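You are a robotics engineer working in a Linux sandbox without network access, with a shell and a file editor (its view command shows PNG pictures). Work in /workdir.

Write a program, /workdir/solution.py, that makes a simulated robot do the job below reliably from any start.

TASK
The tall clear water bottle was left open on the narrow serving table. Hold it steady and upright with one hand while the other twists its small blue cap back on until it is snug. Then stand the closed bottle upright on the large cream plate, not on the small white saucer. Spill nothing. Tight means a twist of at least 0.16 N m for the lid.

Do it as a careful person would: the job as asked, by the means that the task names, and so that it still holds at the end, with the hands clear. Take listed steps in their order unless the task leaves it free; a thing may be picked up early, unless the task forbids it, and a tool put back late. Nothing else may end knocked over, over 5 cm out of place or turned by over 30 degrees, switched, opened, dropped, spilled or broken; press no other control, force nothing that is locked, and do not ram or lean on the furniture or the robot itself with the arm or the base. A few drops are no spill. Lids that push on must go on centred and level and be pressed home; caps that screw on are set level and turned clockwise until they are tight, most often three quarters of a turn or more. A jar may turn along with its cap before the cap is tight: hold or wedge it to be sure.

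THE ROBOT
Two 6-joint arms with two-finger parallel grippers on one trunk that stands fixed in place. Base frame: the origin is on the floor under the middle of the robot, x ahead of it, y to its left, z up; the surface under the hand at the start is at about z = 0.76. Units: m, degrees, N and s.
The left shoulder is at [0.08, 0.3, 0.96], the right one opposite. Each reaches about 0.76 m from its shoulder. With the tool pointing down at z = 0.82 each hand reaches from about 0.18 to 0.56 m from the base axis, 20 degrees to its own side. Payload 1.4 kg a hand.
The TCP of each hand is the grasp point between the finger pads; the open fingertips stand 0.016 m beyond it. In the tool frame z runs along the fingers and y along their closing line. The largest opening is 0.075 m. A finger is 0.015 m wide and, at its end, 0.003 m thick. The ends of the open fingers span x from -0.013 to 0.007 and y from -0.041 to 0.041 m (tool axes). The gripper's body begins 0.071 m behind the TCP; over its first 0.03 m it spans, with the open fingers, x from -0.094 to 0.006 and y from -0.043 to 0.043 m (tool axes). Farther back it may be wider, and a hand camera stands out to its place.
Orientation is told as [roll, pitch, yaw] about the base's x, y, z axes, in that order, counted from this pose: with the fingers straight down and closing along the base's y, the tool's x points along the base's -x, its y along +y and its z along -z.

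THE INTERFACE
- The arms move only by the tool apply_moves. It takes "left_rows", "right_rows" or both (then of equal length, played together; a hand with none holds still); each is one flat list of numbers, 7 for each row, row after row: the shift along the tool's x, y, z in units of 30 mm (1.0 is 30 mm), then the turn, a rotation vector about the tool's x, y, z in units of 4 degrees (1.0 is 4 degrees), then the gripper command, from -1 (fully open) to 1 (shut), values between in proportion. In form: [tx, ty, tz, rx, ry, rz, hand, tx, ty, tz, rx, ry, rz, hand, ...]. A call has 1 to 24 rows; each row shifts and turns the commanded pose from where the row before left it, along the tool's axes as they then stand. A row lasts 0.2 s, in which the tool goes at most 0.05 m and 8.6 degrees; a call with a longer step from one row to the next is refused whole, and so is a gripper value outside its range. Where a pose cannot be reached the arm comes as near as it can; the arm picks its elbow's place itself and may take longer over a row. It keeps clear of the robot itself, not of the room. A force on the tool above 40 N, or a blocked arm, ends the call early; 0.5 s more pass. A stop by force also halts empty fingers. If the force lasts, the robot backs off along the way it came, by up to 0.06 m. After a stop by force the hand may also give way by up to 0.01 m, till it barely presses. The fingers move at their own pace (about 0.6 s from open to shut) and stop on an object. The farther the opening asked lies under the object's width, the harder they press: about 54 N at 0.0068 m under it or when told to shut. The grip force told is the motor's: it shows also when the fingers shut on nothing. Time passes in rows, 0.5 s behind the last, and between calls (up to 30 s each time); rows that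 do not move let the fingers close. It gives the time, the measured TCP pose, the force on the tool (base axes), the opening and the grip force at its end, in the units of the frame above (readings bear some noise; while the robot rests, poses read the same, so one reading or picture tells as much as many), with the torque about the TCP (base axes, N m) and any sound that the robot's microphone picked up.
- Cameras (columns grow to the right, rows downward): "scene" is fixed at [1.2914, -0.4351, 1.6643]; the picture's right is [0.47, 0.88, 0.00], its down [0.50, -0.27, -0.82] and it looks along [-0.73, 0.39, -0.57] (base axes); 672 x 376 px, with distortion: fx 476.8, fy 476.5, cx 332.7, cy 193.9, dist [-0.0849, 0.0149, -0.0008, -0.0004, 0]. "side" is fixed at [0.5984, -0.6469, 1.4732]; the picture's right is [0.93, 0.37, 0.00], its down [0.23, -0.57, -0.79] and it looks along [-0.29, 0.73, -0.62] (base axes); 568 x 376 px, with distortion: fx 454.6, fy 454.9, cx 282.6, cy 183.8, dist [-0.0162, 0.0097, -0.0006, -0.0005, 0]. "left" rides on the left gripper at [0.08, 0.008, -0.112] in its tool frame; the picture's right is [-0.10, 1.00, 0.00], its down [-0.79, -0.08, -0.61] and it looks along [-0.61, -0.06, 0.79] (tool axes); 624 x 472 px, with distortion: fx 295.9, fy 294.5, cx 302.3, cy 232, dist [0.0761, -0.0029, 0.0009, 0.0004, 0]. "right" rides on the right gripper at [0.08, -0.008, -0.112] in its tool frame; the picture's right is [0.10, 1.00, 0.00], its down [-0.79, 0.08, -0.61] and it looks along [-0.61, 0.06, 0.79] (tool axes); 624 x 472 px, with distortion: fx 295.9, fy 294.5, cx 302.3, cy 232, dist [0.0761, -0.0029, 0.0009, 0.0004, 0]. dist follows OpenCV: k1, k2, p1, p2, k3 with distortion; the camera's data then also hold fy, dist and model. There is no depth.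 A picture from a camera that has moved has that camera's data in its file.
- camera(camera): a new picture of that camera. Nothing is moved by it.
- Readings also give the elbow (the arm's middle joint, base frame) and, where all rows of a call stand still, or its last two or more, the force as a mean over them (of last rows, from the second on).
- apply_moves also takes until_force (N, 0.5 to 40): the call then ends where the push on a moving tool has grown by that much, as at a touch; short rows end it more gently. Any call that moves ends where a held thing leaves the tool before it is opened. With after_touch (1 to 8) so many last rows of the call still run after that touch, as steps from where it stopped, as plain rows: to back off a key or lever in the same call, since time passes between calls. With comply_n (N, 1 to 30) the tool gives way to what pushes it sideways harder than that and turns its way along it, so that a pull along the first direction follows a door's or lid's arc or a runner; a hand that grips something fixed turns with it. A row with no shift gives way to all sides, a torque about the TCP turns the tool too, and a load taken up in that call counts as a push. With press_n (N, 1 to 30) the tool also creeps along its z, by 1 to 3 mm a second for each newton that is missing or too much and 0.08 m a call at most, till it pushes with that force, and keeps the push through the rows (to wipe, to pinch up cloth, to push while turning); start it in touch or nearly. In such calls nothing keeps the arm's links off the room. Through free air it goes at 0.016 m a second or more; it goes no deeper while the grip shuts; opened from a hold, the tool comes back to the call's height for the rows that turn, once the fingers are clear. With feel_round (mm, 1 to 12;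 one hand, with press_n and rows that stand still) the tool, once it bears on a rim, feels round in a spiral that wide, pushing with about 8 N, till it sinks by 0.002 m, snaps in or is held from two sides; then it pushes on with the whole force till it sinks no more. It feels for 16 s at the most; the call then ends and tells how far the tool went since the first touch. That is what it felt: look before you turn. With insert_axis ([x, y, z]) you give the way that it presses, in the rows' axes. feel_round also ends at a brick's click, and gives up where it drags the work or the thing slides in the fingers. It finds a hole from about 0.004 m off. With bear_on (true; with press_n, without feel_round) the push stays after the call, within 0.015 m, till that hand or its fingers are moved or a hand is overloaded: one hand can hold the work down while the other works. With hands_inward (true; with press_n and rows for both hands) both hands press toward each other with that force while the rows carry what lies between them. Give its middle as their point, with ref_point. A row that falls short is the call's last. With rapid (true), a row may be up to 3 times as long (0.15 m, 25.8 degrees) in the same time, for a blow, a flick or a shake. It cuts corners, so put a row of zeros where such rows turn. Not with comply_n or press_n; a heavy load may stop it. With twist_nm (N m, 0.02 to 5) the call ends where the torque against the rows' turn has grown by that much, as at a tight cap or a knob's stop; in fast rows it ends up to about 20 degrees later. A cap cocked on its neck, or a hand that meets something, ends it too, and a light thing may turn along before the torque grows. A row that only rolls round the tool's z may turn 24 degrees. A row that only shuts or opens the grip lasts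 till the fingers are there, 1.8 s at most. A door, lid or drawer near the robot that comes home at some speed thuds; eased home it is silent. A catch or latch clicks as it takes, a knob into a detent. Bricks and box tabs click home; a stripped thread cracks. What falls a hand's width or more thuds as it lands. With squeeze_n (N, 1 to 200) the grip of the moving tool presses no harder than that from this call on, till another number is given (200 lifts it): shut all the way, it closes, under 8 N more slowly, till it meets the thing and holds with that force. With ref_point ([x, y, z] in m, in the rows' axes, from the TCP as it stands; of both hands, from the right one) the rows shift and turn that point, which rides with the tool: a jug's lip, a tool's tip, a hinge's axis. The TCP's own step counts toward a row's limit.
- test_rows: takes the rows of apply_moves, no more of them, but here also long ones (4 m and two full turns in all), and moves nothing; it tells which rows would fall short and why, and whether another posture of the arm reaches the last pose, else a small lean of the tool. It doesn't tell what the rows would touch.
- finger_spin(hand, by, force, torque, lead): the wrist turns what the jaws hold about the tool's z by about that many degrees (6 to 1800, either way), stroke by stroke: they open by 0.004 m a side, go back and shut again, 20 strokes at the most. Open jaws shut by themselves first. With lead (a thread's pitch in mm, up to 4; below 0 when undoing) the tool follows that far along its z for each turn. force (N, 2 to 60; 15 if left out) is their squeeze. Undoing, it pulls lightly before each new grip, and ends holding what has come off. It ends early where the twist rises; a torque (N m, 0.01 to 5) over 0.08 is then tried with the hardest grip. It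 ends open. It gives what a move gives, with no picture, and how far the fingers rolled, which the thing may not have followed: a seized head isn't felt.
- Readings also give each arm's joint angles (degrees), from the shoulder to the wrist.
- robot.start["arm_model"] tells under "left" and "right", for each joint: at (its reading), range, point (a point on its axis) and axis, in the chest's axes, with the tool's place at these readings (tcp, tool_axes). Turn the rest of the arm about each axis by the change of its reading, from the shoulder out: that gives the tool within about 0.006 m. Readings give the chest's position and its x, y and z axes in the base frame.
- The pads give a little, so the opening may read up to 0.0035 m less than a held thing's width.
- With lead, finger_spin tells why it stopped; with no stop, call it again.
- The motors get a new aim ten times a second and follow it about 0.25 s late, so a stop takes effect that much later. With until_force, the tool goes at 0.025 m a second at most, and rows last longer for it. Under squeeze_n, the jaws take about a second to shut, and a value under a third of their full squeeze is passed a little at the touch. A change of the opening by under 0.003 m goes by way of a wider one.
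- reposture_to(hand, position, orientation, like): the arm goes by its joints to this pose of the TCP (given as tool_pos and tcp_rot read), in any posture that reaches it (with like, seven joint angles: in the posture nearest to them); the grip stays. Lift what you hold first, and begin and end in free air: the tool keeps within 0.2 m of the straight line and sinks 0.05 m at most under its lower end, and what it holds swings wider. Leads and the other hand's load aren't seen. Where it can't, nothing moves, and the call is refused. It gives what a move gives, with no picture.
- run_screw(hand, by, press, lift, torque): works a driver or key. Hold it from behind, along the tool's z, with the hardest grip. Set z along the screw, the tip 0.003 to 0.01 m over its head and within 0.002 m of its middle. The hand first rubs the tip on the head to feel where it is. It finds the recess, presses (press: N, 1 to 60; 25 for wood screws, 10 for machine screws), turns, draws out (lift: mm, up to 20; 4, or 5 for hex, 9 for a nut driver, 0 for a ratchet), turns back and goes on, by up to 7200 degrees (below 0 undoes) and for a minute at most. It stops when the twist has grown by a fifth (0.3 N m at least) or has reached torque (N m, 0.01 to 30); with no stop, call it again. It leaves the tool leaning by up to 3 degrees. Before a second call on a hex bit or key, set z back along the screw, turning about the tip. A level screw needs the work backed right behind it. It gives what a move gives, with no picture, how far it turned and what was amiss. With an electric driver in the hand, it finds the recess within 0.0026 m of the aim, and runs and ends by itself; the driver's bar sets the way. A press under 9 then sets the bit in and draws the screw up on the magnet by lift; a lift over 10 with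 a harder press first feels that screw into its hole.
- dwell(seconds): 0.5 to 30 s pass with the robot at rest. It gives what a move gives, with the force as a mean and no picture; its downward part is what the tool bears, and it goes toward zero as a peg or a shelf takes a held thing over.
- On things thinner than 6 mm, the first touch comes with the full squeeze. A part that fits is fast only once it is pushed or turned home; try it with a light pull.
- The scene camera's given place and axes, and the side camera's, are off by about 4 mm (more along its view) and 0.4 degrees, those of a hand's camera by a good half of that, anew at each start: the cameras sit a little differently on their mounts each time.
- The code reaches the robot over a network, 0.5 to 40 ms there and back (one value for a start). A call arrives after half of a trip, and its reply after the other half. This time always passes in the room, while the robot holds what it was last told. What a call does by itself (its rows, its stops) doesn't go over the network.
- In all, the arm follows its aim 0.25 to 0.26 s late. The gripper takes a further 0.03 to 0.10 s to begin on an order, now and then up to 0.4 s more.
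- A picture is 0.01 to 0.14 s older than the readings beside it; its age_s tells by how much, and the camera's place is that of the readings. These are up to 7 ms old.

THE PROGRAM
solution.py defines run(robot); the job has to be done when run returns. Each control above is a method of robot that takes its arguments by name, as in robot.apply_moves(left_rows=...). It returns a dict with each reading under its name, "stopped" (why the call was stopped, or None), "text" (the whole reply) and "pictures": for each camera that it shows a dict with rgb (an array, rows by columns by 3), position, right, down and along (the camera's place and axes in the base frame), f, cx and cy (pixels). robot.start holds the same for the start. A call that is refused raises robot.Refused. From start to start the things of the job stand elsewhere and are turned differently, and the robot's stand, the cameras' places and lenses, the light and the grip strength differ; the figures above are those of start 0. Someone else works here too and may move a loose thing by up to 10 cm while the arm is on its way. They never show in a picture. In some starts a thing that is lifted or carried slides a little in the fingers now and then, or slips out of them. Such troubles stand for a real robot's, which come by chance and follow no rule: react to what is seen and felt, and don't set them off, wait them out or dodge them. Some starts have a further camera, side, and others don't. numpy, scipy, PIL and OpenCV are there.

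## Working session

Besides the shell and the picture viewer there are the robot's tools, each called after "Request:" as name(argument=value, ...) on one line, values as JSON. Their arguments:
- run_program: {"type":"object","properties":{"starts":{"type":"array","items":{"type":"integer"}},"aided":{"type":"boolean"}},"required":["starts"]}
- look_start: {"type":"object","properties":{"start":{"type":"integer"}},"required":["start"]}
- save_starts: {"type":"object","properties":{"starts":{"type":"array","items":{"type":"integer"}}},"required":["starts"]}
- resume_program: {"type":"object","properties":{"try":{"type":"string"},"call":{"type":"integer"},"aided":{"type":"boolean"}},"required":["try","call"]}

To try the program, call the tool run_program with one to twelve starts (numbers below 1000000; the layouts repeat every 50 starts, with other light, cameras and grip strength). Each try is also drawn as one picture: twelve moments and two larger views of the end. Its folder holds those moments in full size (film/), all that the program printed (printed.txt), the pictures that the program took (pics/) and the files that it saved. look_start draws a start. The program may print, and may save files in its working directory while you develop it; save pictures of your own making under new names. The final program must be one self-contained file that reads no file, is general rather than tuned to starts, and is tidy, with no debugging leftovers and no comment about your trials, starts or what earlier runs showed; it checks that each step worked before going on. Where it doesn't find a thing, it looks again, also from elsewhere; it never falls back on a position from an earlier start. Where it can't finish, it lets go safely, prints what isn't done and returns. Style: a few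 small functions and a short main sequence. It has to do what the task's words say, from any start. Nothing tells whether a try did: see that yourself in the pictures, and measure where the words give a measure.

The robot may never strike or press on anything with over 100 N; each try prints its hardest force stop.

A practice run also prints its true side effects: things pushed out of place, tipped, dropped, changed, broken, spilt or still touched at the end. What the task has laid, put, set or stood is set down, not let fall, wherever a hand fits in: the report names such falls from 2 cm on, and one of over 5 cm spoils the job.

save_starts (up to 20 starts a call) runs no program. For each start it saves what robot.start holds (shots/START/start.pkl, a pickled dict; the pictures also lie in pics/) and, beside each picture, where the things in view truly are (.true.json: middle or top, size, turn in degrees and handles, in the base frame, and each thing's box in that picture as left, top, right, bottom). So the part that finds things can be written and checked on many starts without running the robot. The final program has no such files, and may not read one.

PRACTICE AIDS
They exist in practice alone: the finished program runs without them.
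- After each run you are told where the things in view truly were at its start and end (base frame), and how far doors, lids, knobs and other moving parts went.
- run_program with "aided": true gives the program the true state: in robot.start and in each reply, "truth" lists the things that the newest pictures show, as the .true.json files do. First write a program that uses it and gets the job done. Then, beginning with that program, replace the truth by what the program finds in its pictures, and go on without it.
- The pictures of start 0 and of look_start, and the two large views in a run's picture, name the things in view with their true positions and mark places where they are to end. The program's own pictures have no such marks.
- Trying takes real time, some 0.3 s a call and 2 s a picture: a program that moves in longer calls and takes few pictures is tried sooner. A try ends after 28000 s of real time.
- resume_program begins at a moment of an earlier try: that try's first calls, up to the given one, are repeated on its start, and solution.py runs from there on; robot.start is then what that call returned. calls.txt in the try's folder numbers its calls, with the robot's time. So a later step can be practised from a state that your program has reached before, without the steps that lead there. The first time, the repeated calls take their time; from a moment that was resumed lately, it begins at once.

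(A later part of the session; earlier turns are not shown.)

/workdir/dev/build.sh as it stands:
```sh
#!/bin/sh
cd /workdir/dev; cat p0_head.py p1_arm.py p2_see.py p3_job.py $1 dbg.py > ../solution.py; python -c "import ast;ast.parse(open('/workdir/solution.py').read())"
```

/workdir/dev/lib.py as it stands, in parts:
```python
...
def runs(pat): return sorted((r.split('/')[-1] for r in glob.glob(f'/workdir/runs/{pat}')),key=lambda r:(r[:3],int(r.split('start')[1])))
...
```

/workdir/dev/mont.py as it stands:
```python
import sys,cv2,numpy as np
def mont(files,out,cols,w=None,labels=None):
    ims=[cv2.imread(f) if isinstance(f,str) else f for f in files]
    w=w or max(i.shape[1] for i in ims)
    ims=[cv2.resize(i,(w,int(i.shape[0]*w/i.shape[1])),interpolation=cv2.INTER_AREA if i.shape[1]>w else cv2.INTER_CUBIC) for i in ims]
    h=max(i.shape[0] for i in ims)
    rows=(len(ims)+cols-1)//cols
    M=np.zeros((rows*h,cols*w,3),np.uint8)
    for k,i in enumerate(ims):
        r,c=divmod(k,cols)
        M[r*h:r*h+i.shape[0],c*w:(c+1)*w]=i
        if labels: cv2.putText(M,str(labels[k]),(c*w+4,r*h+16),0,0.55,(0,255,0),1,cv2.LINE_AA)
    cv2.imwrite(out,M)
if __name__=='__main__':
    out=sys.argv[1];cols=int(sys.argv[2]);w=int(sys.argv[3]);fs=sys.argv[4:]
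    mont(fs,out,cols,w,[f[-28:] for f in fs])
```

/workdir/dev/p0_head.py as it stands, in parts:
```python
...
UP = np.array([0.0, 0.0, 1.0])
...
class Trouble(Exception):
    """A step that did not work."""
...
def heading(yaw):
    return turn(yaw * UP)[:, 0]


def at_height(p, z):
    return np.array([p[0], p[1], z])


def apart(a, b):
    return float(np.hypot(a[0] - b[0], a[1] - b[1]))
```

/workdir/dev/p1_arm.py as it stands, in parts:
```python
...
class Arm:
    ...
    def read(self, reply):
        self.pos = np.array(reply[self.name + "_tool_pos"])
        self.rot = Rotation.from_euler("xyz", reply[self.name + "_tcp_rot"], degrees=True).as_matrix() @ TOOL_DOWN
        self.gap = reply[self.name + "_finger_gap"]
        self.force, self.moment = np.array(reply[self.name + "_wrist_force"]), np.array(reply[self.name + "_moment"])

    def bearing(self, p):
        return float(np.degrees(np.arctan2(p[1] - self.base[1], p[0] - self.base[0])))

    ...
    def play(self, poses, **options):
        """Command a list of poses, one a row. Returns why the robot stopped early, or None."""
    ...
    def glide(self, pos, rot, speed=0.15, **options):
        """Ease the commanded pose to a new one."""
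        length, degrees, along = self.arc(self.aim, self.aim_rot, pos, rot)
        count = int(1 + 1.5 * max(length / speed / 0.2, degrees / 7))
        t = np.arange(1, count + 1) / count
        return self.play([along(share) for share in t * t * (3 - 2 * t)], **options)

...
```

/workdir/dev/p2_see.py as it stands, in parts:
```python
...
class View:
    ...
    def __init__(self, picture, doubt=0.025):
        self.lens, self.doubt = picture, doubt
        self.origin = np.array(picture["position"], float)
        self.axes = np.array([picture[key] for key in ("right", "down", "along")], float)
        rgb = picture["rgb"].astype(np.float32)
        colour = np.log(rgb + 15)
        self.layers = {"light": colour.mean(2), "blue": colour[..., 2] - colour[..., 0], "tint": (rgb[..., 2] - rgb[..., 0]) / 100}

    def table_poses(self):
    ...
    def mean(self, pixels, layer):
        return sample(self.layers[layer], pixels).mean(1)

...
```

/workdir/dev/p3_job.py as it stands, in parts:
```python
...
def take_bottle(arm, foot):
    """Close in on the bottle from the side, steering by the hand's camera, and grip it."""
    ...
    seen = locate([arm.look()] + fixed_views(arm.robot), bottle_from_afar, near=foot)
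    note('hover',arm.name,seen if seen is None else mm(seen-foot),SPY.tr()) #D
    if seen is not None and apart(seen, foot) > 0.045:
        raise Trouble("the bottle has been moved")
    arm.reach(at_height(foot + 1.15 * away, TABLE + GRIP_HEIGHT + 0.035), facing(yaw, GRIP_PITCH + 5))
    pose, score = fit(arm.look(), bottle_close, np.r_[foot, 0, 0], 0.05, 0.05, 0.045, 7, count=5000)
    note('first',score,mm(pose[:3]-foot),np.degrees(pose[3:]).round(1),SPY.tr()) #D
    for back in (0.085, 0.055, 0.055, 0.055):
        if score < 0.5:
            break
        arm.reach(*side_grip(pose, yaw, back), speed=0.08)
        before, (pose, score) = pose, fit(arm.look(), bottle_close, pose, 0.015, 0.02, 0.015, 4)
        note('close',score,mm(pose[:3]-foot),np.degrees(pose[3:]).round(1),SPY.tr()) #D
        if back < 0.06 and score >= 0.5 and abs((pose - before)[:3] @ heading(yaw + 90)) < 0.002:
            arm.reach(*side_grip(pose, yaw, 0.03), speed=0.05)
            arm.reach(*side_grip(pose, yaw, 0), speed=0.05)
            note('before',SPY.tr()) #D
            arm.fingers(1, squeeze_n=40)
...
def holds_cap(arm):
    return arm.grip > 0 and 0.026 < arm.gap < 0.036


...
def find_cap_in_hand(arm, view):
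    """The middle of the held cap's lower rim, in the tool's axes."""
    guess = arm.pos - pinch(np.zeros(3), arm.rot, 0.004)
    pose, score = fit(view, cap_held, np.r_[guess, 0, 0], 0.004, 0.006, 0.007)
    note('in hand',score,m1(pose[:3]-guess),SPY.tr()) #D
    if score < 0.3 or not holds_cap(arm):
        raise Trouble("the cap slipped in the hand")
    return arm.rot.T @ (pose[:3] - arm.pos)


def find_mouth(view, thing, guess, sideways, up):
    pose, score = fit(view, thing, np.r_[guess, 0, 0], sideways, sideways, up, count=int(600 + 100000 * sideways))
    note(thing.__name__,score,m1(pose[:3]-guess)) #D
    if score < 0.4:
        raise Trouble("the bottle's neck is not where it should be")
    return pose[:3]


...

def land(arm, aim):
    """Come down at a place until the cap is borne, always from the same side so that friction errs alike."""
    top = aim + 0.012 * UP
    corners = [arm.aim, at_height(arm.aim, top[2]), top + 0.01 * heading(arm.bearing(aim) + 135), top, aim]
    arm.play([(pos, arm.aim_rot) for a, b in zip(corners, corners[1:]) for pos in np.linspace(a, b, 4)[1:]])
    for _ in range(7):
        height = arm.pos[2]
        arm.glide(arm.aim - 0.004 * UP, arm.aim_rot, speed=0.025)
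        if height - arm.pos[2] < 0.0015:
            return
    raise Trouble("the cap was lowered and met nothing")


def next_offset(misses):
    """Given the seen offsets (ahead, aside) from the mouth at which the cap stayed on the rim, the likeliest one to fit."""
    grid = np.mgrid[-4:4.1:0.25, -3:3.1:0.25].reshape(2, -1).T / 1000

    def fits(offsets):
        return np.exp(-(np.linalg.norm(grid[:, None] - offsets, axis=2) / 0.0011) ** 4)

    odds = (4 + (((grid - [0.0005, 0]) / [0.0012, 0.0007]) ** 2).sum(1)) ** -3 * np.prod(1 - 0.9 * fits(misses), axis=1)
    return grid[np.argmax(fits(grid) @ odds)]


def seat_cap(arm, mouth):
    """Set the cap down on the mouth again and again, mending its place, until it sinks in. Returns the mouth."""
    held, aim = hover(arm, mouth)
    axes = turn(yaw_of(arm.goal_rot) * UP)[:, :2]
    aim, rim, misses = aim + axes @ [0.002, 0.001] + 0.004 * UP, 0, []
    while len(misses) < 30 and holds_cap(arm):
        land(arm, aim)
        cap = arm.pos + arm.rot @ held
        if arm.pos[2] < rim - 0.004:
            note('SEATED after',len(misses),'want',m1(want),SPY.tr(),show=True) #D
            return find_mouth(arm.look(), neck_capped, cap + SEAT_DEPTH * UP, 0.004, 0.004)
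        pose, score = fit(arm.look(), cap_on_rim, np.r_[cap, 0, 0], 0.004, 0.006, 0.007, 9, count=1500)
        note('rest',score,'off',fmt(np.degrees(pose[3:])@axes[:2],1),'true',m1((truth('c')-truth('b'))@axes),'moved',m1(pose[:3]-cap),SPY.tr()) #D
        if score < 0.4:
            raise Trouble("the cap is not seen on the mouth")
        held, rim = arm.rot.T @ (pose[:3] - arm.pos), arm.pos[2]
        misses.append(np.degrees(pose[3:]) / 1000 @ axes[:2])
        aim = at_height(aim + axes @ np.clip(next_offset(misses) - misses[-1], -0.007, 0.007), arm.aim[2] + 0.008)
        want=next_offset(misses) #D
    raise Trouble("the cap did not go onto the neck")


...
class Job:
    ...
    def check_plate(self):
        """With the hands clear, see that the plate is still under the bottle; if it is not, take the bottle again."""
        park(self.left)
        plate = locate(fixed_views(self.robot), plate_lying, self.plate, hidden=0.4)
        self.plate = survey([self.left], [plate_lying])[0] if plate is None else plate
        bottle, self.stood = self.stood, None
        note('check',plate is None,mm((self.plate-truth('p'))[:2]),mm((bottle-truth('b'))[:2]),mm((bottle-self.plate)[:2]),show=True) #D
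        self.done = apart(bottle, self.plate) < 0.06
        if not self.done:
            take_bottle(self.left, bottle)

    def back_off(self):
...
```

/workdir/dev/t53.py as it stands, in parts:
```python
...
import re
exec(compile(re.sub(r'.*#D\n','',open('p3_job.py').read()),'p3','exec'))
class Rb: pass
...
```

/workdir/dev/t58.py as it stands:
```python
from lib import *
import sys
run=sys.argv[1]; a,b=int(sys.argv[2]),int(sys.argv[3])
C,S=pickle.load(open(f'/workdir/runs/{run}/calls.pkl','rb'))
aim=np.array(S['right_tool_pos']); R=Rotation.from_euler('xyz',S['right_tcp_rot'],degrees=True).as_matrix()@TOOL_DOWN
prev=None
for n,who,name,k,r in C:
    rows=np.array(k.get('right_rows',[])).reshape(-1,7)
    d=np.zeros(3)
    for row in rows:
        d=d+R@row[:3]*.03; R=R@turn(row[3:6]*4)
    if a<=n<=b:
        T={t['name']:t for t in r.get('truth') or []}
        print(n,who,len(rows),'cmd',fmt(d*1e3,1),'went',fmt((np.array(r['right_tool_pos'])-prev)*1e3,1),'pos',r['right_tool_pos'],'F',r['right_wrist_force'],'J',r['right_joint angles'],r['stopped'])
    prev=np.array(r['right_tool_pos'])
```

```bash
cd /workdir/dev; sed -i 's/^prev=None/prev=np.array(S["right_tool_pos"])/' t58.py; python t58.py 056_start63 309 322 | cut -c1-190;  python t58.py 056_start63 378 387 | cut -c1-190; python t58.py 056_start63 272 281 | cut -c1-190; python t58.py 056_start63 224 234 | cut -c1-190
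cat > t59.py <<'E'
from lib import *
# all landing steps of recent runs: descent per 4 mm step
import collections
seq=[]
for run in runs('0[45]*'):
    if int(run[:3])<46: continue
    try: C,S=pickle.load(open(f'/workdir/runs/{run}/calls.pkl','rb'))
    except Exception: continue
    prev=None;cur=None
    for n,who,name,k,r in C:
        z=r['right_tool_pos'][2]
        if who=='land':
            if len(k['right_rows'])>7*6: cur=[];seq.append((run,n,cur,r['right_joint angles'][3]))
            else: cur.append((prev-z)*1e3)
        prev=z
free=np.array([x for _,_,c,_ in seq for x in c[:-2]])
print(len(seq),'landings; steps',collections.Counter(len(c) for _,_,c,_ in seq),'free steps',len(free),np.percentile(free,[0,1,5,25,50,75,95]).round(1))
print('last',np.percentile([c[-1] for _,_,c,_ in seq],[0,5,25,50,75,95]).round(1))
for run,n,c,j in seq:
    if len(c)==1 or len(c)>4: print(run,n,np.round(c,1),j)
E
timeout 300 python t59.py
```

```text
309 hover 4 cmd [11.9,-17.9,-12.3] went [11.5,-17.2,-21.2] pos [0.4088, 0.1256, 1.008] F [5.0, 4.7, 1.4] J [50.3, 30.3, 0.0, 69.8, 33.1, 88.4, -1.2] None
310 hover 1 cmd [0.8,-0.5,6.6] went [0.5,-0.4,5.4] pos [0.4093, 0.1252, 1.0134] F [4.0, 5.4, 1.5] J [50.2, 29.7, 0.0, 69.9, 32.8, 88.1, -1.6] None
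311 hover 1 cmd [0.4,-0.1,2.2] went [1.1,-0.1,1.6] pos [0.4104, 0.1251, 1.015] F [-0.8, -0.2, -1.5] J [50.1, 29.6, 0.0, 69.8, 32.6, 88.0, -1.7] None
312 hover 1 cmd [-0.5,-0.1,1.0] went [-0.2,0.0,0.9] pos [0.4102, 0.1251, 1.0159] F [4.8, 6.6, 2.8] J [50.0, 29.5, 0.0, 69.8, 32.6, 88.0, -1.7] None
314 hover 4 cmd [-1.2,-1.5,-24.0] went [-2.1,-2.4,-18.4] pos [0.4081, 0.1227, 0.9975] F [0.9, 1.3, 0.6] J [50.1, 29.1, 0.0, 74.3, 29.2, 88.0, -1.7] None
315 hover 1 cmd [1.0,0.1,3.6] went [-0.2,1.4,0.3] pos [0.4079, 0.1241, 0.9978] F [-3.1, -4.9, -3.5] J [50.2, 29.1, 0.0, 74.3, 29.0, 88.1, -1.8] None
316 hover 1 cmd [1.2,-1.0,3.3] went [1.9,-1.1,1.0] pos [0.4098, 0.123, 0.9988] F [1.3, 4.1, 0.8] J [49.9, 29.0, 0.0, 74.3, 28.8, 87.9, -1.7] None
317 hover 1 cmd [-0.3,-0.2,2.5] went [0.1,-1.2,0.8] pos [0.4099, 0.1218, 0.9996] F [-1.9, -1.5, -3.5] J [49.8, 29.0, 0.0, 74.2, 29.2, 87.9, -1.7] None
319 land 12 cmd [-1.0,2.7,-7.3] went [-1.7,3.7,5.8] pos [0.4082, 0.1255, 1.0054] F [-3.3, -3.0, -1.1] J [50.3, 28.2, 0.0, 75.0, 27.7, 88.4, -1.4] None
320 land 2 cmd [-0.0,-0.0,-4.0] went [0.3,-0.4,-1.2] pos [0.4085, 0.1251, 1.0042] F [3.1, 4.1, 3.2] J [50.3, 28.1, 0.0, 75.2, 27.5, 88.4, -1.5] None
322 back_off 4 cmd [-0.0,-0.0,30.0] went [-0.1,0.4,28.3] pos [0.4084, 0.1255, 1.0325] F [-0.7, -1.2, -1.1] J [50.3, 28.7, 0.0, 67.9, 34.3, 88.2, -1.5] None
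379 hover 4 cmd [-3.2,-0.4,-24.4] went [-2.6,-1.3,-18.8] pos [0.4085, 0.1253, 0.9975] F [1.7, 2.7, -0.6] J [50.2, 29.6, 0.0, 73.5, 29.4, 87.9, -1.7] None
380 hover 1 cmd [1.3,-0.3,3.2] went [1.9,-0.9,0.9] pos [0.4104, 0.1244, 0.9984] F [-3.6, -2.9, -2.9] J [50.0, 29.5, 0.0, 73.6, 29.2, 88.1, -1.7] None
381 hover 1 cmd [-0.2,0.4,2.5] went [-0.4,0.0,1.8] pos [0.41, 0.1244, 1.0002] F [5.5, 6.6, 1.3] J [50.1, 29.4, 0.0, 73.4, 29.4, 88.1, -1.7] None
382 hover 1 cmd [0.1,0.4,1.0] went [0.0,0.1,1.6] pos [0.41, 0.1245, 1.0018] F [3.7, 5.8, 0.8] J [50.1, 29.4, 0.0, 73.2, 29.6, 88.1, -1.7] None
384 land 12 cmd [0.1,2.3,-9.7] went [-1.8,3.4,-0.1] pos [0.4082, 0.1279, 1.0017] F [-4.0, -4.2, -1.9] J [50.5, 28.8, 0.0, 74.7, 27.5, 88.5, -1.5] None
385 land 2 cmd [0.0,-0.0,-4.0] went [0.9,0.2,-0.8] pos [0.4091, 0.1281, 1.0009] F [1.1, 2.2, 1.6] J [50.4, 28.8, 0.0, 75.0, 27.1, 88.4, -1.6] None
387 back_off 4 cmd [-0.0,-0.0,30.0] went [-0.6,-0.3,27.1] pos [0.4085, 0.1278, 1.028] F [-6.3, -6.7, -3.3] J [50.5, 29.0, 0.0, 68.6, 33.3, 88.4, -1.6] None
273 land 12 cmd [0.2,4.0,-9.4] went [-2.6,0.7,4.9] pos [0.4093, 0.1264, 1.0053] F [-0.4, 0.0, 2.3] J [50.2, 28.7, 0.0, 74.0, 28.4, 88.1, -1.6] None
274 land 2 cmd [-0.0,-0.0,-4.0] went [0.6,0.7,-1.7] pos [0.4099, 0.1271, 1.0036] F [-1.0, 1.1, 1.7] J [50.2, 28.7, 0.0, 74.4, 27.6, 88.1, -1.6] None
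275 land 2 cmd [0.0,0.0,-4.0] went [0.0,0.0,-3.5] pos [0.4099, 0.1271, 1.0001] F [0.3, 0.8, 1.3] J [50.2, 28.7, 0.0, 75.3, 26.8, 88.1, -1.6] None
276 land 2 cmd [0.0,0.0,-4.0] went [0.1,0.6,-4.7] pos [0.41, 0.1277, 0.9954] F [-0.5, 0.6, 1.5] J [50.3, 28.8, 0.0, 76.1, 25.8, 88.2, -1.6] None
277 land 2 cmd [-0.0,-0.0,-4.0] went [-0.3,-0.9,-5.7] pos [0.4097, 0.1268, 0.9897] F [-1.3, -1.7, 0.9] J [50.2, 28.9, 0.0, 77.3, 24.9, 88.1, -1.6] None
278 land 2 cmd [-0.0,-0.0,-4.0] went [0.0,0.0,-3.1] pos [0.4097, 0.1268, 0.9866] F [0.9, 0.5, 0.8] J [50.3, 28.9, 0.0, 78.1, 23.9, 88.2, -1.6] None
279 land 2 cmd [-0.0,-0.0,-4.0] went [0.8,0.8,-2.1] pos [0.4105, 0.1276, 0.9845] F [-0.4, 0.6, 2.5] J [50.2, 29.0, 0.0, 78.5, 23.2, 88.1, -1.6] None
280 land 2 cmd [-0.0,-0.0,-4.0] went [0.3,0.2,-4.9] pos [0.4108, 0.1278, 0.9796] F [0.8, 0.7, 3.2] J [50.2, 29.1, 0.0, 79.4, 22.3, 88.2, -1.6] None
281 back_off 4 cmd [-0.0,-0.0,30.0] went [0.3,0.1,20.1] pos [0.4111, 0.1279, 0.9997] F [-5.9, -5.2, -3.2] J [50.3, 29.5, 0.0, 73.9, 28.0, 88.4, -1.6] None
225 land 12 cmd [-0.5,1.8,-7.9] went [-2.9,-0.2,2.8] pos [0.4123, 0.1325, 1.0016] F [0.6, 0.5, 2.3] J [50.5, 30.3, 0.0, 72.5, 28.3, 88.7, -1.1] None
226 land 2 cmd [-0.0,-0.0,-4.0] went [0.6,0.1,-2.2] pos [0.4129, 0.1326, 0.9994] F [-2.2, -1.5, 1.5] J [50.5, 30.3, 0.0, 73.0, 27.6, 88.7, -1.1] None
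227 land 2 cmd [-0.0,-0.0,-4.0] went [0.0,-0.3,-4.0] pos [0.4129, 0.1323, 0.9954] F [0.1, 1.4, 3.3] J [50.5, 30.3, 0.0, 73.9, 26.7, 88.7, -1.1] None
228 land 2 cmd [-0.0,-0.0,-4.0] went [0.6,0.4,-3.7] pos [0.4135, 0.1327, 0.9917] F [-0.2, 0.4, 1.1] J [50.5, 30.4, 0.0, 74.6, 25.9, 88.7, -1.1] None
229 land 2 cmd [-0.0,-0.0,-4.0] went [0.0,0.4,-3.7] pos [0.4135, 0.1331, 0.988] F [-1.0, -0.9, 1.3] J [50.5, 30.6, 0.0, 75.2, 25.2, 88.7, -1.1] None
230 land 2 cmd [-0.0,-0.0,-4.0] went [0.1,-0.4,-4.6] pos [0.4136, 0.1327, 0.9834] F [0.3, 0.4, 2.5] J [50.5, 30.5, 0.0, 76.3, 24.1, 88.7, -1.1] None
231 land 2 cmd [-0.0,-0.0,-4.0] went [0.1,-0.1,-3.9] pos [0.4137, 0.1326, 0.9795] F [-0.5, 0.0, 2.8] J [50.5, 30.6, 0.0, 77.2, 23.1, 88.8, -1.2] None
232 land 2 cmd [-0.0,-0.0,-4.0] went [0.3,0.3,-0.1] pos [0.414, 0.1329, 0.9794] F [1.0, 2.5, 5.4] J [50.5, 30.6, 0.0, 77.3, 22.9, 88.8, -1.3] None
234 back_off 4 cmd [-0.0,-0.0,30.0] went [-3.3,-5.1,2.1] pos [0.4107, 0.1278, 0.9815] F [-3.8, -5.8, -4.1] J [50.4, 31.6, 0.0, 73.2, 29.1, 88.8, -1.4] None
226 landings; steps Counter({2: 67, 4: 51, 3: 48, 5: 28, 1: 19, 6: 10, 7: 3}) free steps 289 [1.6 1.7 2.2 3.5 4.3 5.2 6.6]
last [-1.6 -0.1  0.1  0.3  0.6  1.2]
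046_start153 128 [1.1] 72.0
046_start196 90 [2.9 4.8 3.3 4.6 3.  0. ] 77.1
046_start201 87 [3.6 4.7 3.1 4.  0.5] 78.1
046_start204 81 [5.7 3.7 4.3 4.1 0.6] 64.2
046_start204 88 [3.5 4.6 3.3 3.  0.3] 66.6
046_start205 81 [3.9 6.5 3.4 3.7 0.4] 78.2
046_start205 101 [0.3] 82.5
046_start224 96 [3.3 1.6 4.  2.4 0.4] 64.1
047_start257 74 [4.2 5.  5.4 1.6 0.2] 88.4
047_start259 76 [4.  4.6 4.8 1.8 0.2] 61.8
047_start263 164 [ 4.3  4.2  3.1  4.6 -0.1] 59.4
047_start274 90 [1.1] 61.3
050_start251 114 [3.8 4.5 5.4 3.8 1. ] 78.6
050_start254 87 [4.2 5.4 5.7 2.9 0.6] 70.4
050_start254 94 [4.  2.3 4.8 1.7 0.3] 73.1
050_start256 93 [3.6 4.9 5.  3.1 0.1] 73.1
050_start296 90 [ 5.2  4.3  3.8  3.2 -0.3] 73.9
050_start299 137 [-1.6] 44.4
050_start299 146 [0.4] 48.1
050_start299 149 [1.4] 46.5
050_start299 177 [0.4] 47.5
050_start299 189 [0.2] 48.1
050_start313 113 [4.2 3.6 4.5 2.4 0.6] 67.3
050_start324 88 [3.4 4.7 5.7 4.1 0.2] 56.4
050_start346 84 [5.4 3.  5.9 4.7 0.7] 71.7
054_start255 103 [4.5 4.4 3.2 4.5 0.3] 79.3
054_start260 96 [6.5 5.2 3.3 4.6 3.5 0.2] 66.1
054_start262 142 [4.5 6.7 2.2 2.  0.2] 73.6
054_start264 101 [5.2 3.8 3.9 4.7 0. ] 78.8
054_start265 101 [4.7 5.8 5.6 1.5 0.2] 64.8
054_start270 103 [5.3 4.3 5.  3.1 0.3] 75.8
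054_start273 88 [5.8 6.4 5.2 1.6 0.1] 65.0
054_start273 113 [0.1] 66.8
054_start273 116 [0.1] 67.6
054_start276 143 [4.5 4.3 4.6 4.5 0.5] 79.5
054_start276 159 [0.1] 83.2
055_start13 114 [2.3 4.3 5.5 4.7 3.9 1.4] 64.7
055_start13 122 [1.1] 70.4
055_start24 90 [0.3] 71.4
055_start46 83 [3.2 3.9 3.8 4.2 4.5 1.2] 79.2
055_start46 91 [ 5.1  2.8  1.7  5.2 -0.1] 84.5
056_start7 85 [4.3 4.5 3.8 2.8 0.4] 89.1
056_start13 151 [4.7 2.7 5.  3.7 2.  0.2] 61.8
056_start13 159 [1.4] 68.1
056_start46 80 [3.5 4.3 3.1 3.3 3.5 1.2] 80.8
056_start63 137 [5.7 4.1 3.4 2.7 1.7 0.1] 71.1
056_start63 162 [5.3 3.7 3.1 5.3 0.7] 72.4
056_start63 225 [2.2 4.  3.7 3.7 4.6 3.9 0.1] 72.5
056_start63 250 [4.6 4.7 3.3 4.6 2.6 0.9] 71.8
056_start63 273 [1.7 3.5 4.7 5.7 3.1 2.1 4.9] 74.0
056_start63 319 [1.2] 75.0
056_start63 339 [6.7 2.4 4.9 5.4 2.5 0.1] 74.0
056_start63 362 [2.5 5.7 5.4 4.6 0.2] 74.8
056_start63 384 [0.8] 74.7
056_start63 425 [2.4 6.1 3.7 2.2 6.9 3.4 0.6] 74.4
056_start63 449 [4.9 4.  2.6 3.1 4.1 0.3] 73.9
056_start96 117 [3.3 4.9 2.8 2.8 0.1] 78.4
056_start96 141 [0.1] 83.6
056_start96 149 [0.8] 83.1
056_start96 161 [1.1] 81.2
```

```bash
cd /workdir/dev; python - <<'E'
import pickle,numpy as np
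a,b=(pickle.load(open(f'neck_{n}.pkl','rb')) for n in('A100','S3'))
d=np.array([np.subtract(y[4:6],x[4:6]) for x,y in zip(a,b) if x[2]=='rim']); print(np.median(d,0),d.mean(0),np.percentile(abs(d),90,axis=0))
B=np.array([y[3:] for y in b if y[2]=='rim'])
for lo,hi in((30,50),(50,65),(65,80),(80,95)):
    m=(B[:,3]>=lo)&(B[:,3]<hi)&(B[:,4]<1.5); print(lo,hi,m.sum(),np.median(B[m,1:3],0).round(2),np.std(B[m,1:3],0).round(2),B[m,0].min().round(2))
s=open('p2_see.py').read()
s=s.replace('''        colour = np.log(rgb + 15)
        self.layers = {"light": colour.mean(2), "blue": colour[..., 2] - colour[..., 0], "tint": (rgb[..., 2] - rgb[..., 0]) / 100}
''','''        log, root = np.log(rgb + 15), np.sqrt(rgb + 5) / 3
        self.layers = {"light": log.mean(2), "blue": log[..., 2] - log[..., 0], "tint": root[..., 2] - root[..., 0]}
''')
open('p2_see.py','w').write(s)
s=open('p3_job.py').read()
s=s.replace('''    if score < 0.3 or not holds_cap(arm):''','''    if score < 0.4 or not holds_cap(arm):''')
s=s.replace('''    if score < 0.4:
        raise Trouble("the bottle's neck''','''    if score < 0.5:
        raise Trouble("the bottle's neck''')
s=s.replace('''        if score < 0.4:
            raise Trouble("the cap is not seen on''','''        if score < 0.45:
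            raise Trouble("the cap is not seen on''')
old=s[s.index("def land(arm, aim):"):s.index("def next_offset")]
new='''def land(arm, aim, rim):
    """Come down at a place until the cap is borne, always from the same side so that friction errs alike.
    Returns the height to aim at the next time."""
    top, stalls = aim + 0.012 * UP, 0
    corners = [arm.aim, at_height(arm.aim, top[2]), top + 0.01 * heading(arm.bearing(aim) + 135), top, aim]
    arm.play([(pos, arm.aim_rot) for a, b in zip(corners, corners[1:]) for pos in np.linspace(a, b, 4)[1:]])
    for _ in range(11):
        height = arm.pos[2]
        arm.glide(arm.aim - 0.004 * UP, arm.aim_rot, speed=0.025)
        stalls = stalls + 1 if height - arm.pos[2] < 0.0015 else 0
        if stalls >= (1 if arm.pos[2] < rim + 0.002 else 2):  # above the known rim, a single stall may be friction
            return arm.aim[2] + 0.004 * (stalls + 1)
    raise Trouble("the cap was lowered and met nothing")


'''
s=s.replace(old,new)
s=s.replace("        land(arm, aim)\n","        height = land(arm, aim, rim)\n")
s=s.replace("-0.007, 0.007), arm.aim[2] + 0.008)","-0.007, 0.007), height)")
s=s.replace('''        self.done = apart(bottle, self.plate) < 0.06
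        if not self.done:
            take_bottle(self.left, bottle)
''','''        if apart(bottle, self.plate) > 0.06:
            raise Trouble("the plate is not under the bottle")
        self.done = True
''').replace('''see that the plate is still under the bottle; if it is not, take the bottle again."""''','''see that the plate is still under the bottle."""''')
open('p3_job.py','w').write(s)
E
```

```text
[ 0.25528881 -0.08013765] [ 0.60100469 -0.08747499] [1.23357256 0.35783376]
30 50 50 [-0.83  0.24] [1.89 0.77] 0.56
50 65 33 [-0.72 -0.02] [1.15 0.6 ] 0.79
65 80 65 [ 0.27 -0.01] [1.65 0.81] 0.67
numpy/_core/fromnumeric.py:3860: RuntimeWarning: Mean of empty slice.
  return _methods._mean(a, axis=axis, dtype=dtype,
numpy/_core/_methods.py:136: RuntimeWarning: invalid value encountered in divide
  ret = um.true_divide(
numpy/_core/_methods.py:222: RuntimeWarning: Degrees of freedom <= 0 for slice
  ret = _var(a, axis=axis, dtype=dtype, out=out, ddof=ddof,
numpy/_core/_methods.py:180: RuntimeWarning: invalid value encountered in divide
  arrmean = um.true_divide(arrmean, div, out=arrmean,
numpy/_core/_methods.py:211: RuntimeWarning: invalid value encountered in divide
  ret = um.true_divide(
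Traceback (most recent call last):
  File "<stdin>", line 6, in <module>
ValueError: zero-size array to reduction operation minimum which has no identity
```

```bash
cd /workdir/dev; python - <<'E'
s=open('p2_see.py').read()
s=s.replace('''        colour = np.log(rgb + 15)
        self.layers = {"light": colour.mean(2), "blue": colour[..., 2] - colour[..., 0], "tint": (rgb[..., 2] - rgb[..., 0]) / 100}
''','''        log, root = np.log(rgb + 15), np.sqrt(rgb + 5) / 3
        self.layers = {"light": log.mean(2), "blue": log[..., 2] - log[..., 0], "tint": root[..., 2] - root[..., 0]}
''')
open('p2_see.py','w').write(s)
s=open('p3_job.py').read()
s=s.replace('''    if score < 0.3 or not holds_cap(arm):''','''    if score < 0.4 or not holds_cap(arm):''')
s=s.replace('''    if score < 0.4:
        raise Trouble("the bottle's neck''','''    if score < 0.5:
        raise Trouble("the bottle's neck''')
s=s.replace('''        if score < 0.4:
            raise Trouble("the cap is not seen on''','''        if score < 0.45:
            raise Trouble("the cap is not seen on''')
old=s[s.index("def land(arm, aim):"):s.index("def next_offset")]
new='''def land(arm, aim, rim):
    """Come down at a place until the cap is borne, always from the same side so that friction errs alike.
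    Returns the height to aim at the next time."""
    top, stalls = aim + 0.012 * UP, 0
    corners = [arm.aim, at_height(arm.aim, top[2]), top + 0.01 * heading(arm.bearing(aim) + 135), top, aim]
    arm.play([(pos, arm.aim_rot) for a, b in zip(corners, corners[1:]) for pos in np.linspace(a, b, 4)[1:]])
    for _ in range(11):
        height = arm.pos[2]
        arm.glide(arm.aim - 0.004 * UP, arm.aim_rot, speed=0.025)
        stalls = stalls + 1 if height - arm.pos[2] < 0.0015 else 0
        if stalls >= (1 if arm.pos[2] < rim + 0.002 else 2):  # above the known rim, a single stall may be friction
            return arm.aim[2] + 0.004 * (stalls + 1)
    raise Trouble("the cap was lowered and met nothing")


'''
s=s.replace(old,new)
s=s.replace("        land(arm, aim)\n","        height = land(arm, aim, rim)\n")
s=s.replace("-0.007, 0.007), arm.aim[2] + 0.008)","-0.007, 0.007), height)")
s=s.replace('''        self.done = apart(bottle, self.plate) < 0.06
        if not self.done:
            take_bottle(self.left, bottle)
''','''        if apart(bottle, self.plate) > 0.06:
            raise Trouble("the plate is not under the bottle")
        self.done = True
''').replace('''see that the plate is still under the bottle; if it is not, take the bottle again."""''','''see that the plate is still under the bottle."""''')
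open('p3_job.py','w').write(s)
E
diff bak5/p2_see.py p2_see.py; diff bak5/p3_job.py p3_job.py | head -150; ./build.sh
```

```text
14,15c14,15
<         colour = np.log(rgb + 15)
<         self.layers = {"light": colour.mean(2), "blue": colour[..., 2] - colour[..., 0], "tint": (rgb[..., 2] - rgb[..., 0]) / 100}
---
>         log, root = np.log(rgb + 15), np.sqrt(rgb + 5) / 3
>         self.layers = {"light": log.mean(2), "blue": log[..., 2] - log[..., 0], "tint": root[..., 2] - root[..., 0]}
161a162,167
> def spot_on_plate(arm, plate):
>     """The place nearest to the plate's middle at which the arm can stand the bottle."""
>     spots = [plate] + [plate + radius * heading(yaw) for radius in (0.012, 0.025) for yaw in range(0, 360, 45)]
>     return best_spot(spots, lambda spot: apart(spot, plate), lambda spot: side_yaw(arm, spot, 0.075) is not None)
> 
> 
261c267
<     if score < 0.3 or not holds_cap(arm):
---
>     if score < 0.4 or not holds_cap(arm):
269c275
<     if score < 0.4:
---
>     if score < 0.5:
284,286c290,293
< def land(arm, aim):
<     """Come down at a place until the cap is borne, always from the same side so that friction errs alike."""
<     top = aim + 0.012 * UP
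---
> def land(arm, aim, rim):
>     """Come down at a place until the cap is borne, always from the same side so that friction errs alike.
>     Returns the height to aim at the next time."""
>     top, stalls = aim + 0.012 * UP, 0
289c296
<     for _ in range(7):
---
>     for _ in range(11):
292,293c299,301
<         if height - arm.pos[2] < 0.0015:
<             return
---
>         stalls = stalls + 1 if height - arm.pos[2] < 0.0015 else 0
>         if stalls >= (1 if arm.pos[2] < rim + 0.002 else 2):  # above the known rim, a single stall may be friction
>             return arm.aim[2] + 0.004 * (stalls + 1)
314c322
<         land(arm, aim)
---
>         height = land(arm, aim, rim)
321c329
<         if score < 0.4:
---
>         if score < 0.45:
325c333
<         aim = at_height(aim + axes @ np.clip(next_offset(misses) - misses[-1], -0.007, 0.007), arm.aim[2] + 0.008)
---
>         aim = at_height(aim + axes @ np.clip(next_offset(misses) - misses[-1], -0.007, 0.007), height)
388c396
<         self.cap = self.plate = self.spots = self.mouth = None
---
>         self.cap = self.plate = self.spots = self.mouth = self.stood = None
391a400,401
>         if self.stood is not None:
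>             return self.check_plate
432a443,444
>             if self.tight and apart(bottle, self.plate) < 0.04:
>                 return self.release()
436,438d447
<         if self.tight and apart(bottle, self.plate) < 0.04:
<             self.done = True
<             return
494c503
<         """Carry the bottle until it is seen to hang over the middle of the plate, set it down and let go."""
---
>         """Carry the bottle until it is seen to hang over the middle of the plate, and set it down."""
500c509,510
<             if apart(left.goal, self.plate) < 0.015:
---
>             spot = spot_on_plate(left, self.plate)
>             if apart(left.goal, spot) < 0.015:
502c512
<             carry(left, self.plate, onto_plate=True)
---
>             carry(left, spot, onto_plate=True)
503a514,518
>         self.release()
> 
>     def release(self):
>         """Let go of the bottle on the plate and see that it stays standing."""
>         left = self.left
511a527,537
>         self.stood = at_height(pose, TABLE)
> 
>     def check_plate(self):
>         """With the hands clear, see that the plate is still under the bottle."""
>         park(self.left)
>         plate = locate(fixed_views(self.robot), plate_lying, self.plate, hidden=0.4)
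>         self.plate = survey([self.left], [plate_lying])[0] if plate is None else plate
>         bottle, self.stood = self.stood, None
>         note('check',plate is None,mm((self.plate-truth('p'))[:2]),mm((bottle-truth('b'))[:2]),mm((bottle-self.plate)[:2]),show=True) #D
>         if apart(bottle, self.plate) > 0.06:
>             raise Trouble("the plate is not under the bottle")
537c563
< def attempt(robot, step):
---
> def attempt(step):
541c567
<     except (Trouble, robot.Refused) as trouble:
---
>     except Exception as trouble:
542a569
>         if not isinstance(trouble,Trouble): traceback.print_exc(file=sys.stdout) #D
551c578
<         if not attempt(robot, job.next_step()):
---
>         if not attempt(job.next_step()):
553c580
<             attempt(robot, job.back_off)
---
>             attempt(job.back_off)
556c583
<     attempt(robot, job.leave)
---
>     attempt(job.leave)
```

Request:
run_program(starts=[63,13,96,324,274,46,413,424,403,417,446,449], aided=true)

```text
start 63: the program ran to its end; ended at 331 s after 264 calls; force stops 0; side effects: none; picture: runs/057_start63/film.png
truly, at the start (base frame, m): water bottle middle [0.29, 0.161, 0.866], turned 62.0 degrees; side plate middle [0.041, 0.595, 0.77], turned -178.0 degrees; lid middle [0.52, 0.088, 0.766], turned -45.0 degrees; cloth napkin middle [0.724, 0.369, 0.768]; paper tissue middle [0.498, 0.655, 0.763]
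truly, at the end (base frame, m): water bottle middle [0.051, 0.6, 0.873], turned -134.0 degrees; side plate middle [0.041, 0.595, 0.77], turned -178.0 degrees; lid middle [0.051, 0.6, 0.976], turned -109.0 degrees
[123 p30] SEATED after 1 want [0.5,0.0] B[410,144,867]t0 C[410,144,973]t0y-30
[204 p44] stroke True 42.93 [-0.08,0.24,0.34,0.34,0.33,0.45] 30.5 B[408,140,867]t1 C[407,138,970]t1y57
[206 p44] turned 275.08
[254 p67] end 0.85 [0.000,-0.200] [10,5] B[51,600,873]t0 C[51,600,976]t0y-109
[260 p69] check False [5,4] [1,0] [7,1]
[264 p71] time 331.0
Done.

start 13: the program ran to its end; ended at 354 s after 298 calls; force stops 0; side effects: none; picture: runs/057_start13/film.png
truly, at the start (base frame, m): water bottle middle [0.29, 0.161, 0.866], turned 62.0 degrees; side plate middle [0.041, 0.595, 0.77], turned -178.0 degrees; lid middle [0.52, 0.088, 0.766], turned -45.0 degrees; cloth napkin middle [0.724, 0.369, 0.768]; paper tissue middle [0.498, 0.655, 0.763]
truly, at the end (base frame, m): water bottle middle [0.041, 0.597, 0.873], turned -130.0 degrees; side plate middle [0.041, 0.595, 0.77], turned -178.0 degrees; lid middle [0.041, 0.597, 0.976], turned -121.0 degrees
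[128 p31] SEATED after 2 want [0.5,0.0] B[414,158,867]t0 C[415,158,976]t0y-30
[237 p50] stroke True 11.87 [-0.26,0.11,0.33,0.36,0.37,0.31,0.60] 30.4 B[414,157,867]t0 C[415,156,970]t0y45
[239 p50] turned 287.96
[242 p50] RESYNC right [-12,1,-1]
[288 p73] end 0.84 [-0.100,0.100] [0,2] B[41,597,873]t0 C[41,597,976]t0y-121
[294 p75] check False [-0,2] [1,-5] [1,-5]
[298 p77] time 353.9
Done.

start 96: the program ran to its end; ended at 314 s after 256 calls; force stops 0; side effects: none; picture: runs/057_start96/film.png
truly, at the start (base frame, m): water bottle middle [0.467, 0.014, 0.866], turned -110.0 degrees; side plate middle [0.124, 0.58, 0.77], turned -2.0 degrees; lid middle [0.617, 0.062, 0.766], turned -45.0 degrees; cloth napkin middle [0.759, 0.405, 0.768]; paper tissue middle [0.533, 0.69, 0.763]
truly, at the end (base frame, m): water bottle middle [0.137, 0.562, 0.873], turned 44.0 degrees; side plate middle [0.124, 0.58, 0.77], turned -2.0 degrees; lid middle [0.137, 0.562, 0.976], turned -117.0 degrees
[50 p16] watch 0.49 -0.1 0.0 true 0.0
[132 p32] SEATED after 8 want [0.8,0.0] B[386,128,867]t0 C[387,127,973]t1y-26
[192 p42] stroke True 21.28 [-0.23,0.17,0.39,0.35,0.35,0.37,0.47] 30.6 B[386,129,867]t2 C[385,132,971]t2y63
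[194 p42] turned 265.42
[197 p42] RESYNC right [-9,-1,1]
[216 p52] watch 0.6 6.2 -2.3 true 8.1
[224 p56] watch 0.64 15.7 6.2 true 15.6
[242 p65] TEXT let_go ['left hand out of reach, approached as fa']
[245 p66] end 0.86 [0.500,-0.700] [13,-18] B[137,562,873]t0 C[137,562,976]t0y-117
[249 p66] RESYNC left [-0,4,19]
[252 p68] check False [2,-2] [-3,4] [8,-11]
[256 p70] time 314.3
Done.

start 324: the program ran to its end; ended at 331 s after 300 calls; force stops 0; side effects: none; picture: runs/057_start324/film.png
truly, at the start (base frame, m): water bottle middle [0.575, 0.04, 0.866], turned 93.0 degrees; side plate middle [0.364, 0.363, 0.77], turned 55.0 degrees; cloth napkin middle [0.724, 0.369, 0.768]; lid middle [0.669, -0.061, 0.766], turned -45.0 degrees; paper tissue middle [0.498, 0.655, 0.763]
truly, at the end (base frame, m): water bottle middle [0.356, 0.367, 0.873], turned 179.0 degrees; side plate middle [0.364, 0.363, 0.77], turned 55.0 degrees; lid middle [0.356, 0.367, 0.976], turned 147.0 degrees
[108 p25] SEATED after 2 want [0.5,0.0] B[524,78,867]t0 C[524,78,973]t0y-27
[257 p50] stroke True 33.48 [-0.14,0.30,0.37,0.36,0.36,0.37,0.64] 30.5 B[526,80,867]t1 C[527,79,970]t1y62
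[259 p50] turned 274.51
[291 p65] end 0.89 [4.500,-1.200] [-8,4] B[356,367,873]t0 C[356,367,976]t0y147
[296 p67] check False [-4,8] [-7,-0] [-11,-4]
[300 p69] time 331.4
Done.

start 274: the program ran to its end; ended at 288 s after 258 calls; force stops 0; side effects: none; picture: runs/057_start274/film.png
truly, at the start (base frame, m): water bottle middle [0.575, 0.04, 0.866], turned 93.0 degrees; side plate middle [0.364, 0.363, 0.77], turned 55.0 degrees; cloth napkin middle [0.724, 0.369, 0.768]; lid middle [0.669, -0.061, 0.766], turned -45.0 degrees; paper tissue middle [0.498, 0.655, 0.763]
truly, at the end (base frame, m): water bottle middle [0.366, 0.358, 0.873], turned 177.0 degrees; side plate middle [0.364, 0.363, 0.77], turned 55.0 degrees; lid middle [0.366, 0.358, 0.976], turned 145.0 degrees
[100 p24] SEATED after 1 want [0.5,0.0] B[506,87,867]t0 C[506,87,973]t0y-25
[217 p46] stroke True 45.53 [-0.12,0.36,0.34,0.37,0.37,0.53] 30.6 B[507,86,867]t1 C[507,84,970]t1y64
[219 p46] turned 274.7
[249 p60] end 0.9 [4.700,-1.200] [2,-5] B[366,358,873]t0 C[366,358,976]t0y145
[254 p62] check False [-3,-6] [-8,-3] [-3,-2]
[258 p64] time 288.3
Done.

start 46: the program ran to its end; ended at 303 s after 272 calls; force stops 0; side effects: none; picture: runs/057_start46/film.png
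truly, at the start (base frame, m): water bottle middle [0.467, 0.014, 0.866], turned -110.0 degrees; side plate middle [0.124, 0.58, 0.77], turned -2.0 degrees; lid middle [0.617, 0.062, 0.766], turned -45.0 degrees; cloth napkin middle [0.759, 0.405, 0.768]; paper tissue middle [0.533, 0.69, 0.763]
truly, at the end (base frame, m): water bottle middle [0.113, 0.582, 0.873], turned 49.0 degrees; side plate middle [0.124, 0.58, 0.77], turned -2.0 degrees; lid middle [0.113, 0.582, 0.976], turned -175.0 degrees
[102 p25] SEATED after 2 want [0.5,0.0] B[418,93,867]t0 C[417,93,973]t0y-30
[212 p45] stroke True 22.37 [-0.14,0.28,0.38,0.35,0.52] 30.8 B[419,94,867]t1 C[420,94,970]t0y59
[214 p45] turned 268.44
[262 p68] end 0.89 [0.200,-0.800] [-11,2] B[113,582,873]t0 C[113,582,976]t0y-175
[268 p70] check False [1,-9] [4,-6] [-8,5]
[272 p72] time 303.4
Done.

start 413: the program ran to its end; ended at 351 s after 291 calls; force stops 0; side effects: none; picture: runs/057_start413/film.png
truly, at the start (base frame, m): water bottle middle [0.29, 0.161, 0.866], turned 62.0 degrees; side plate middle [0.041, 0.595, 0.77], turned -178.0 degrees; lid middle [0.52, 0.088, 0.766], turned -45.0 degrees; cloth napkin middle [0.724, 0.369, 0.768]; paper tissue middle [0.498, 0.655, 0.763]
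truly, at the end (base frame, m): water bottle middle [0.052, 0.584, 0.873], turned -138.0 degrees; side plate middle [0.041, 0.595, 0.77], turned -178.0 degrees; lid middle [0.052, 0.584, 0.976], turned -114.0 degrees
[132 p31] SEATED after 1 want [0.5,0.0] B[423,164,867]t0 C[424,163,973]t0y-31
[231 p48] stroke True 23.0 [-0.08,0.20,0.37,0.34,0.36,0.41,0.37,0.52] 30.4 B[424,163,867]t2 C[425,160,971]t2y56
[233 p48] turned 275.16
[281 p71] end 0.8 [0.300,-0.000] [11,-11] B[52,584,873]t0 C[52,584,976]t0y-114
[287 p73] check False [-1,-4] [-7,2] [5,-5]
[291 p75] time 351.0
Done.

start 424: the program ran to its end; ended at 293 s after 256 calls; force stops 0; side effects: none; picture: runs/057_start424/film.png
truly, at the start (base frame, m): water bottle middle [0.575, 0.04, 0.866], turned 93.0 degrees; side plate middle [0.364, 0.363, 0.77], turned 55.0 degrees; cloth napkin middle [0.724, 0.369, 0.768]; lid middle [0.669, -0.061, 0.766], turned -45.0 degrees; paper tissue middle [0.498, 0.655, 0.763]
truly, at the end (base frame, m): water bottle middle [0.361, 0.354, 0.873], turned 178.0 degrees; side plate middle [0.364, 0.363, 0.77], turned 55.0 degrees; lid middle [0.361, 0.354, 0.976], turned 149.0 degrees
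[101 p23] SEATED after 1 want [0.5,0.0] B[507,87,867]t0 C[507,87,973]t0y-25
[215 p42] stroke True 42.82 [-0.08,0.26,0.34,0.30,0.27,0.40,0.51] 29.7 B[509,87,867]t2 C[511,84,971]t2y65
[217 p42] turned 273.72
[247 p56] end 0.91 [4.400,-1.500] [-3,-9] B[361,354,873]t0 C[361,354,976]t0y149
[252 p58] check False [1,3] [-5,-3] [-9,-15]
[256 p60] time 293.2
Done.

start 403: the program ran to its end; ended at 332 s after 257 calls; force stops 0; side effects: none; picture: runs/057_start403/film.png
truly, at the start (base frame, m): water bottle middle [0.526, -0.334, 0.866], turned -32.0 degrees; side plate middle [0.442, 0.163, 0.77], turned 81.0 degrees; lid middle [0.48, -0.46, 0.766], turned -90.0 degrees
truly, at the end (base frame, m): water bottle middle [0.46, 0.172, 0.873], turned 57.0 degrees; side plate middle [0.442, 0.163, 0.77], turned 82.0 degrees; lid middle [0.46, 0.172, 0.976], turned 104.0 degrees
[42 p13] watch 0.64 38.8 0.0 true 44.5
[144 p36] SEATED after 5 want [2.5,0.0] B[440,-182,867]t1 C[440,-181,973]t1y-57
[178 p41] stroke True 116.39 [0.03,0.21,0.34,0.30,0.32,0.34,0.37,0.31,0.34,0.48] 31.1 B[435,-188,868]t4 C[433,-194,971]t4y29
[180 p41] turned 274.53
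[186 p43] TEXT bear ['stopped in row 8 (left hand): the held thing left the tool; ']
[187 p43] SLID 86 29.7 B[431,-179,868]t3 C[427,-174,971]t3y36
Trouble: the bottle slipped in the hand
[236 p60] watch 0.75 14.7 0.0 true 4.9
[248 p65] end 0.84 [-1.100,2.000] [18,9] B[460,172,873]t0 C[460,172,976]t0y104
[253 p67] check False [-4,-0] [-16,-8] [6,1]
[257 p69] time 331.5
Done.

start 417: the program ran to its end; ended at 254 s after 211 calls; force stops 0; side effects: none; picture: runs/057_start417/film.png
truly, at the start (base frame, m): water bottle middle [0.486, -0.031, 0.866], turned 135.0 degrees; side plate middle [0.571, 0.304, 0.77], turned -169.0 degrees; lid middle [0.58, -0.201, 0.766], turned -90.0 degrees
truly, at the end (base frame, m): water bottle middle [0.569, 0.295, 0.873], turned 170.0 degrees; side plate middle [0.571, 0.304, 0.77], turned -169.0 degrees; lid middle [0.569, 0.295, 0.976], turned 55.0 degrees
[102 p22] SEATED after 2 want [0.5,-0.2] B[487,-31,867]t0 C[487,-30,973]t0y-69
[142 p29] TEXT regrip ['right hand out of reach, approached as f']
[170 p34] stroke True 52.42 [-0.16,0.28,0.36,0.35,0.39,0.43] 30.2 B[485,-33,867]t3 C[482,-29,971]t3y16
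[172 p34] turned 272.48
[202 p48] end 0.89 [3.900,-1.300] [-2,-9] B[569,295,873]t0 C[569,295,976]t0y55
[207 p50] check False [3,-3] [-3,1] [-8,-5]
[211 p52] time 254.2
Done.

start 446: the program ran to its end; ended at 302 s after 253 calls; force stops 0; side effects: none; picture: runs/057_start446/film.png
truly, at the start (base frame, m): water bottle middle [0.467, 0.014, 0.866], turned -110.0 degrees; side plate middle [0.124, 0.58, 0.77], turned -2.0 degrees; lid middle [0.617, 0.062, 0.766], turned -45.0 degrees; cloth napkin middle [0.759, 0.405, 0.768]; paper tissue middle [0.533, 0.69, 0.763]
truly, at the end (base frame, m): water bottle middle [0.114, 0.59, 0.873], turned 49.0 degrees; side plate middle [0.124, 0.58, 0.77], turned -2.0 degrees; lid middle [0.114, 0.59, 0.976], turned -163.0 degrees
[104 p24] SEATED after 1 want [0.5,0.0] B[429,91,866]t0 C[429,91,973]t0y-32
[190 p39] stroke True 47.02 [-0.19,0.20,0.33,0.33,0.40,0.38,0.39,0.63] 30.8 B[431,92,867]t1 C[431,93,970]t1y58
[192 p39] turned 269.32
[205 p45] watch 0.69 8.6 -0.7 true 9.6
[239 p62] TEXT let_go ['left hand out of reach, approached as fa']
[242 p63] end 0.9 [-0.000,-0.300] [-10,10] B[114,590,873]t0 C[114,590,976]t0y-163
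[246 p63] RESYNC left [1,5,17]
[249 p65] check False [2,-1] [6,-9] [-6,2]
[253 p67] time 302.0
Done.

start 449: the program ran to its end; ended at 441 s after 378 calls; force stops 0; side effects: none; picture: runs/057_start449/film.png
truly, at the start (base frame, m): water bottle middle [0.524, -0.267, 0.866], turned -38.0 degrees; side plate middle [0.569, 0.377, 0.77], turned -44.0 degrees; lid middle [0.63, -0.229, 0.766], turned -90.0 degrees
truly, at the end (base frame, m): water bottle middle [0.575, 0.381, 0.873], turned 28.0 degrees; side plate middle [0.569, 0.377, 0.77], turned -44.0 degrees; lid middle [0.575, 0.381, 0.976], turned 62.0 degrees
[45 p12] SLID 54 51.9 B[524,-269,868]t4 C[630,-229,766]t0y-90
Trouble: the bottle slipped in the hand
[97 p29] watch 0.7 13.6 0.0 true 10.8
[100 p30] TEXT bear ['stopped in row 6 (right hand): the arm was blocked; the comm']
[101 p30] TEXT bear ['stopped in row 5 (right hand): the arm was blocked; the comm']
[209 p52] SEATED after 9 want [-2.0,0.0] B[529,-109,867]t0 C[529,-109,973]t0y-78
[324 p73] stroke True 27.43 [-0.16,0.25,0.37,0.35,0.36,0.39,0.36,0.65] 30.7 B[530,-109,867]t0 C[530,-108,970]t1y11
[326 p73] turned 269.19
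[343 p81] watch 0.68 12.2 0.0 true 11.0
[369 p93] end 0.91 [-3.000,-0.800] [6,4] B[575,381,873]t0 C[575,381,976]t0y62
[374 p95] check False [-1,1] [-3,1] [5,3]
[378 p97] time 440.8
Done.
```

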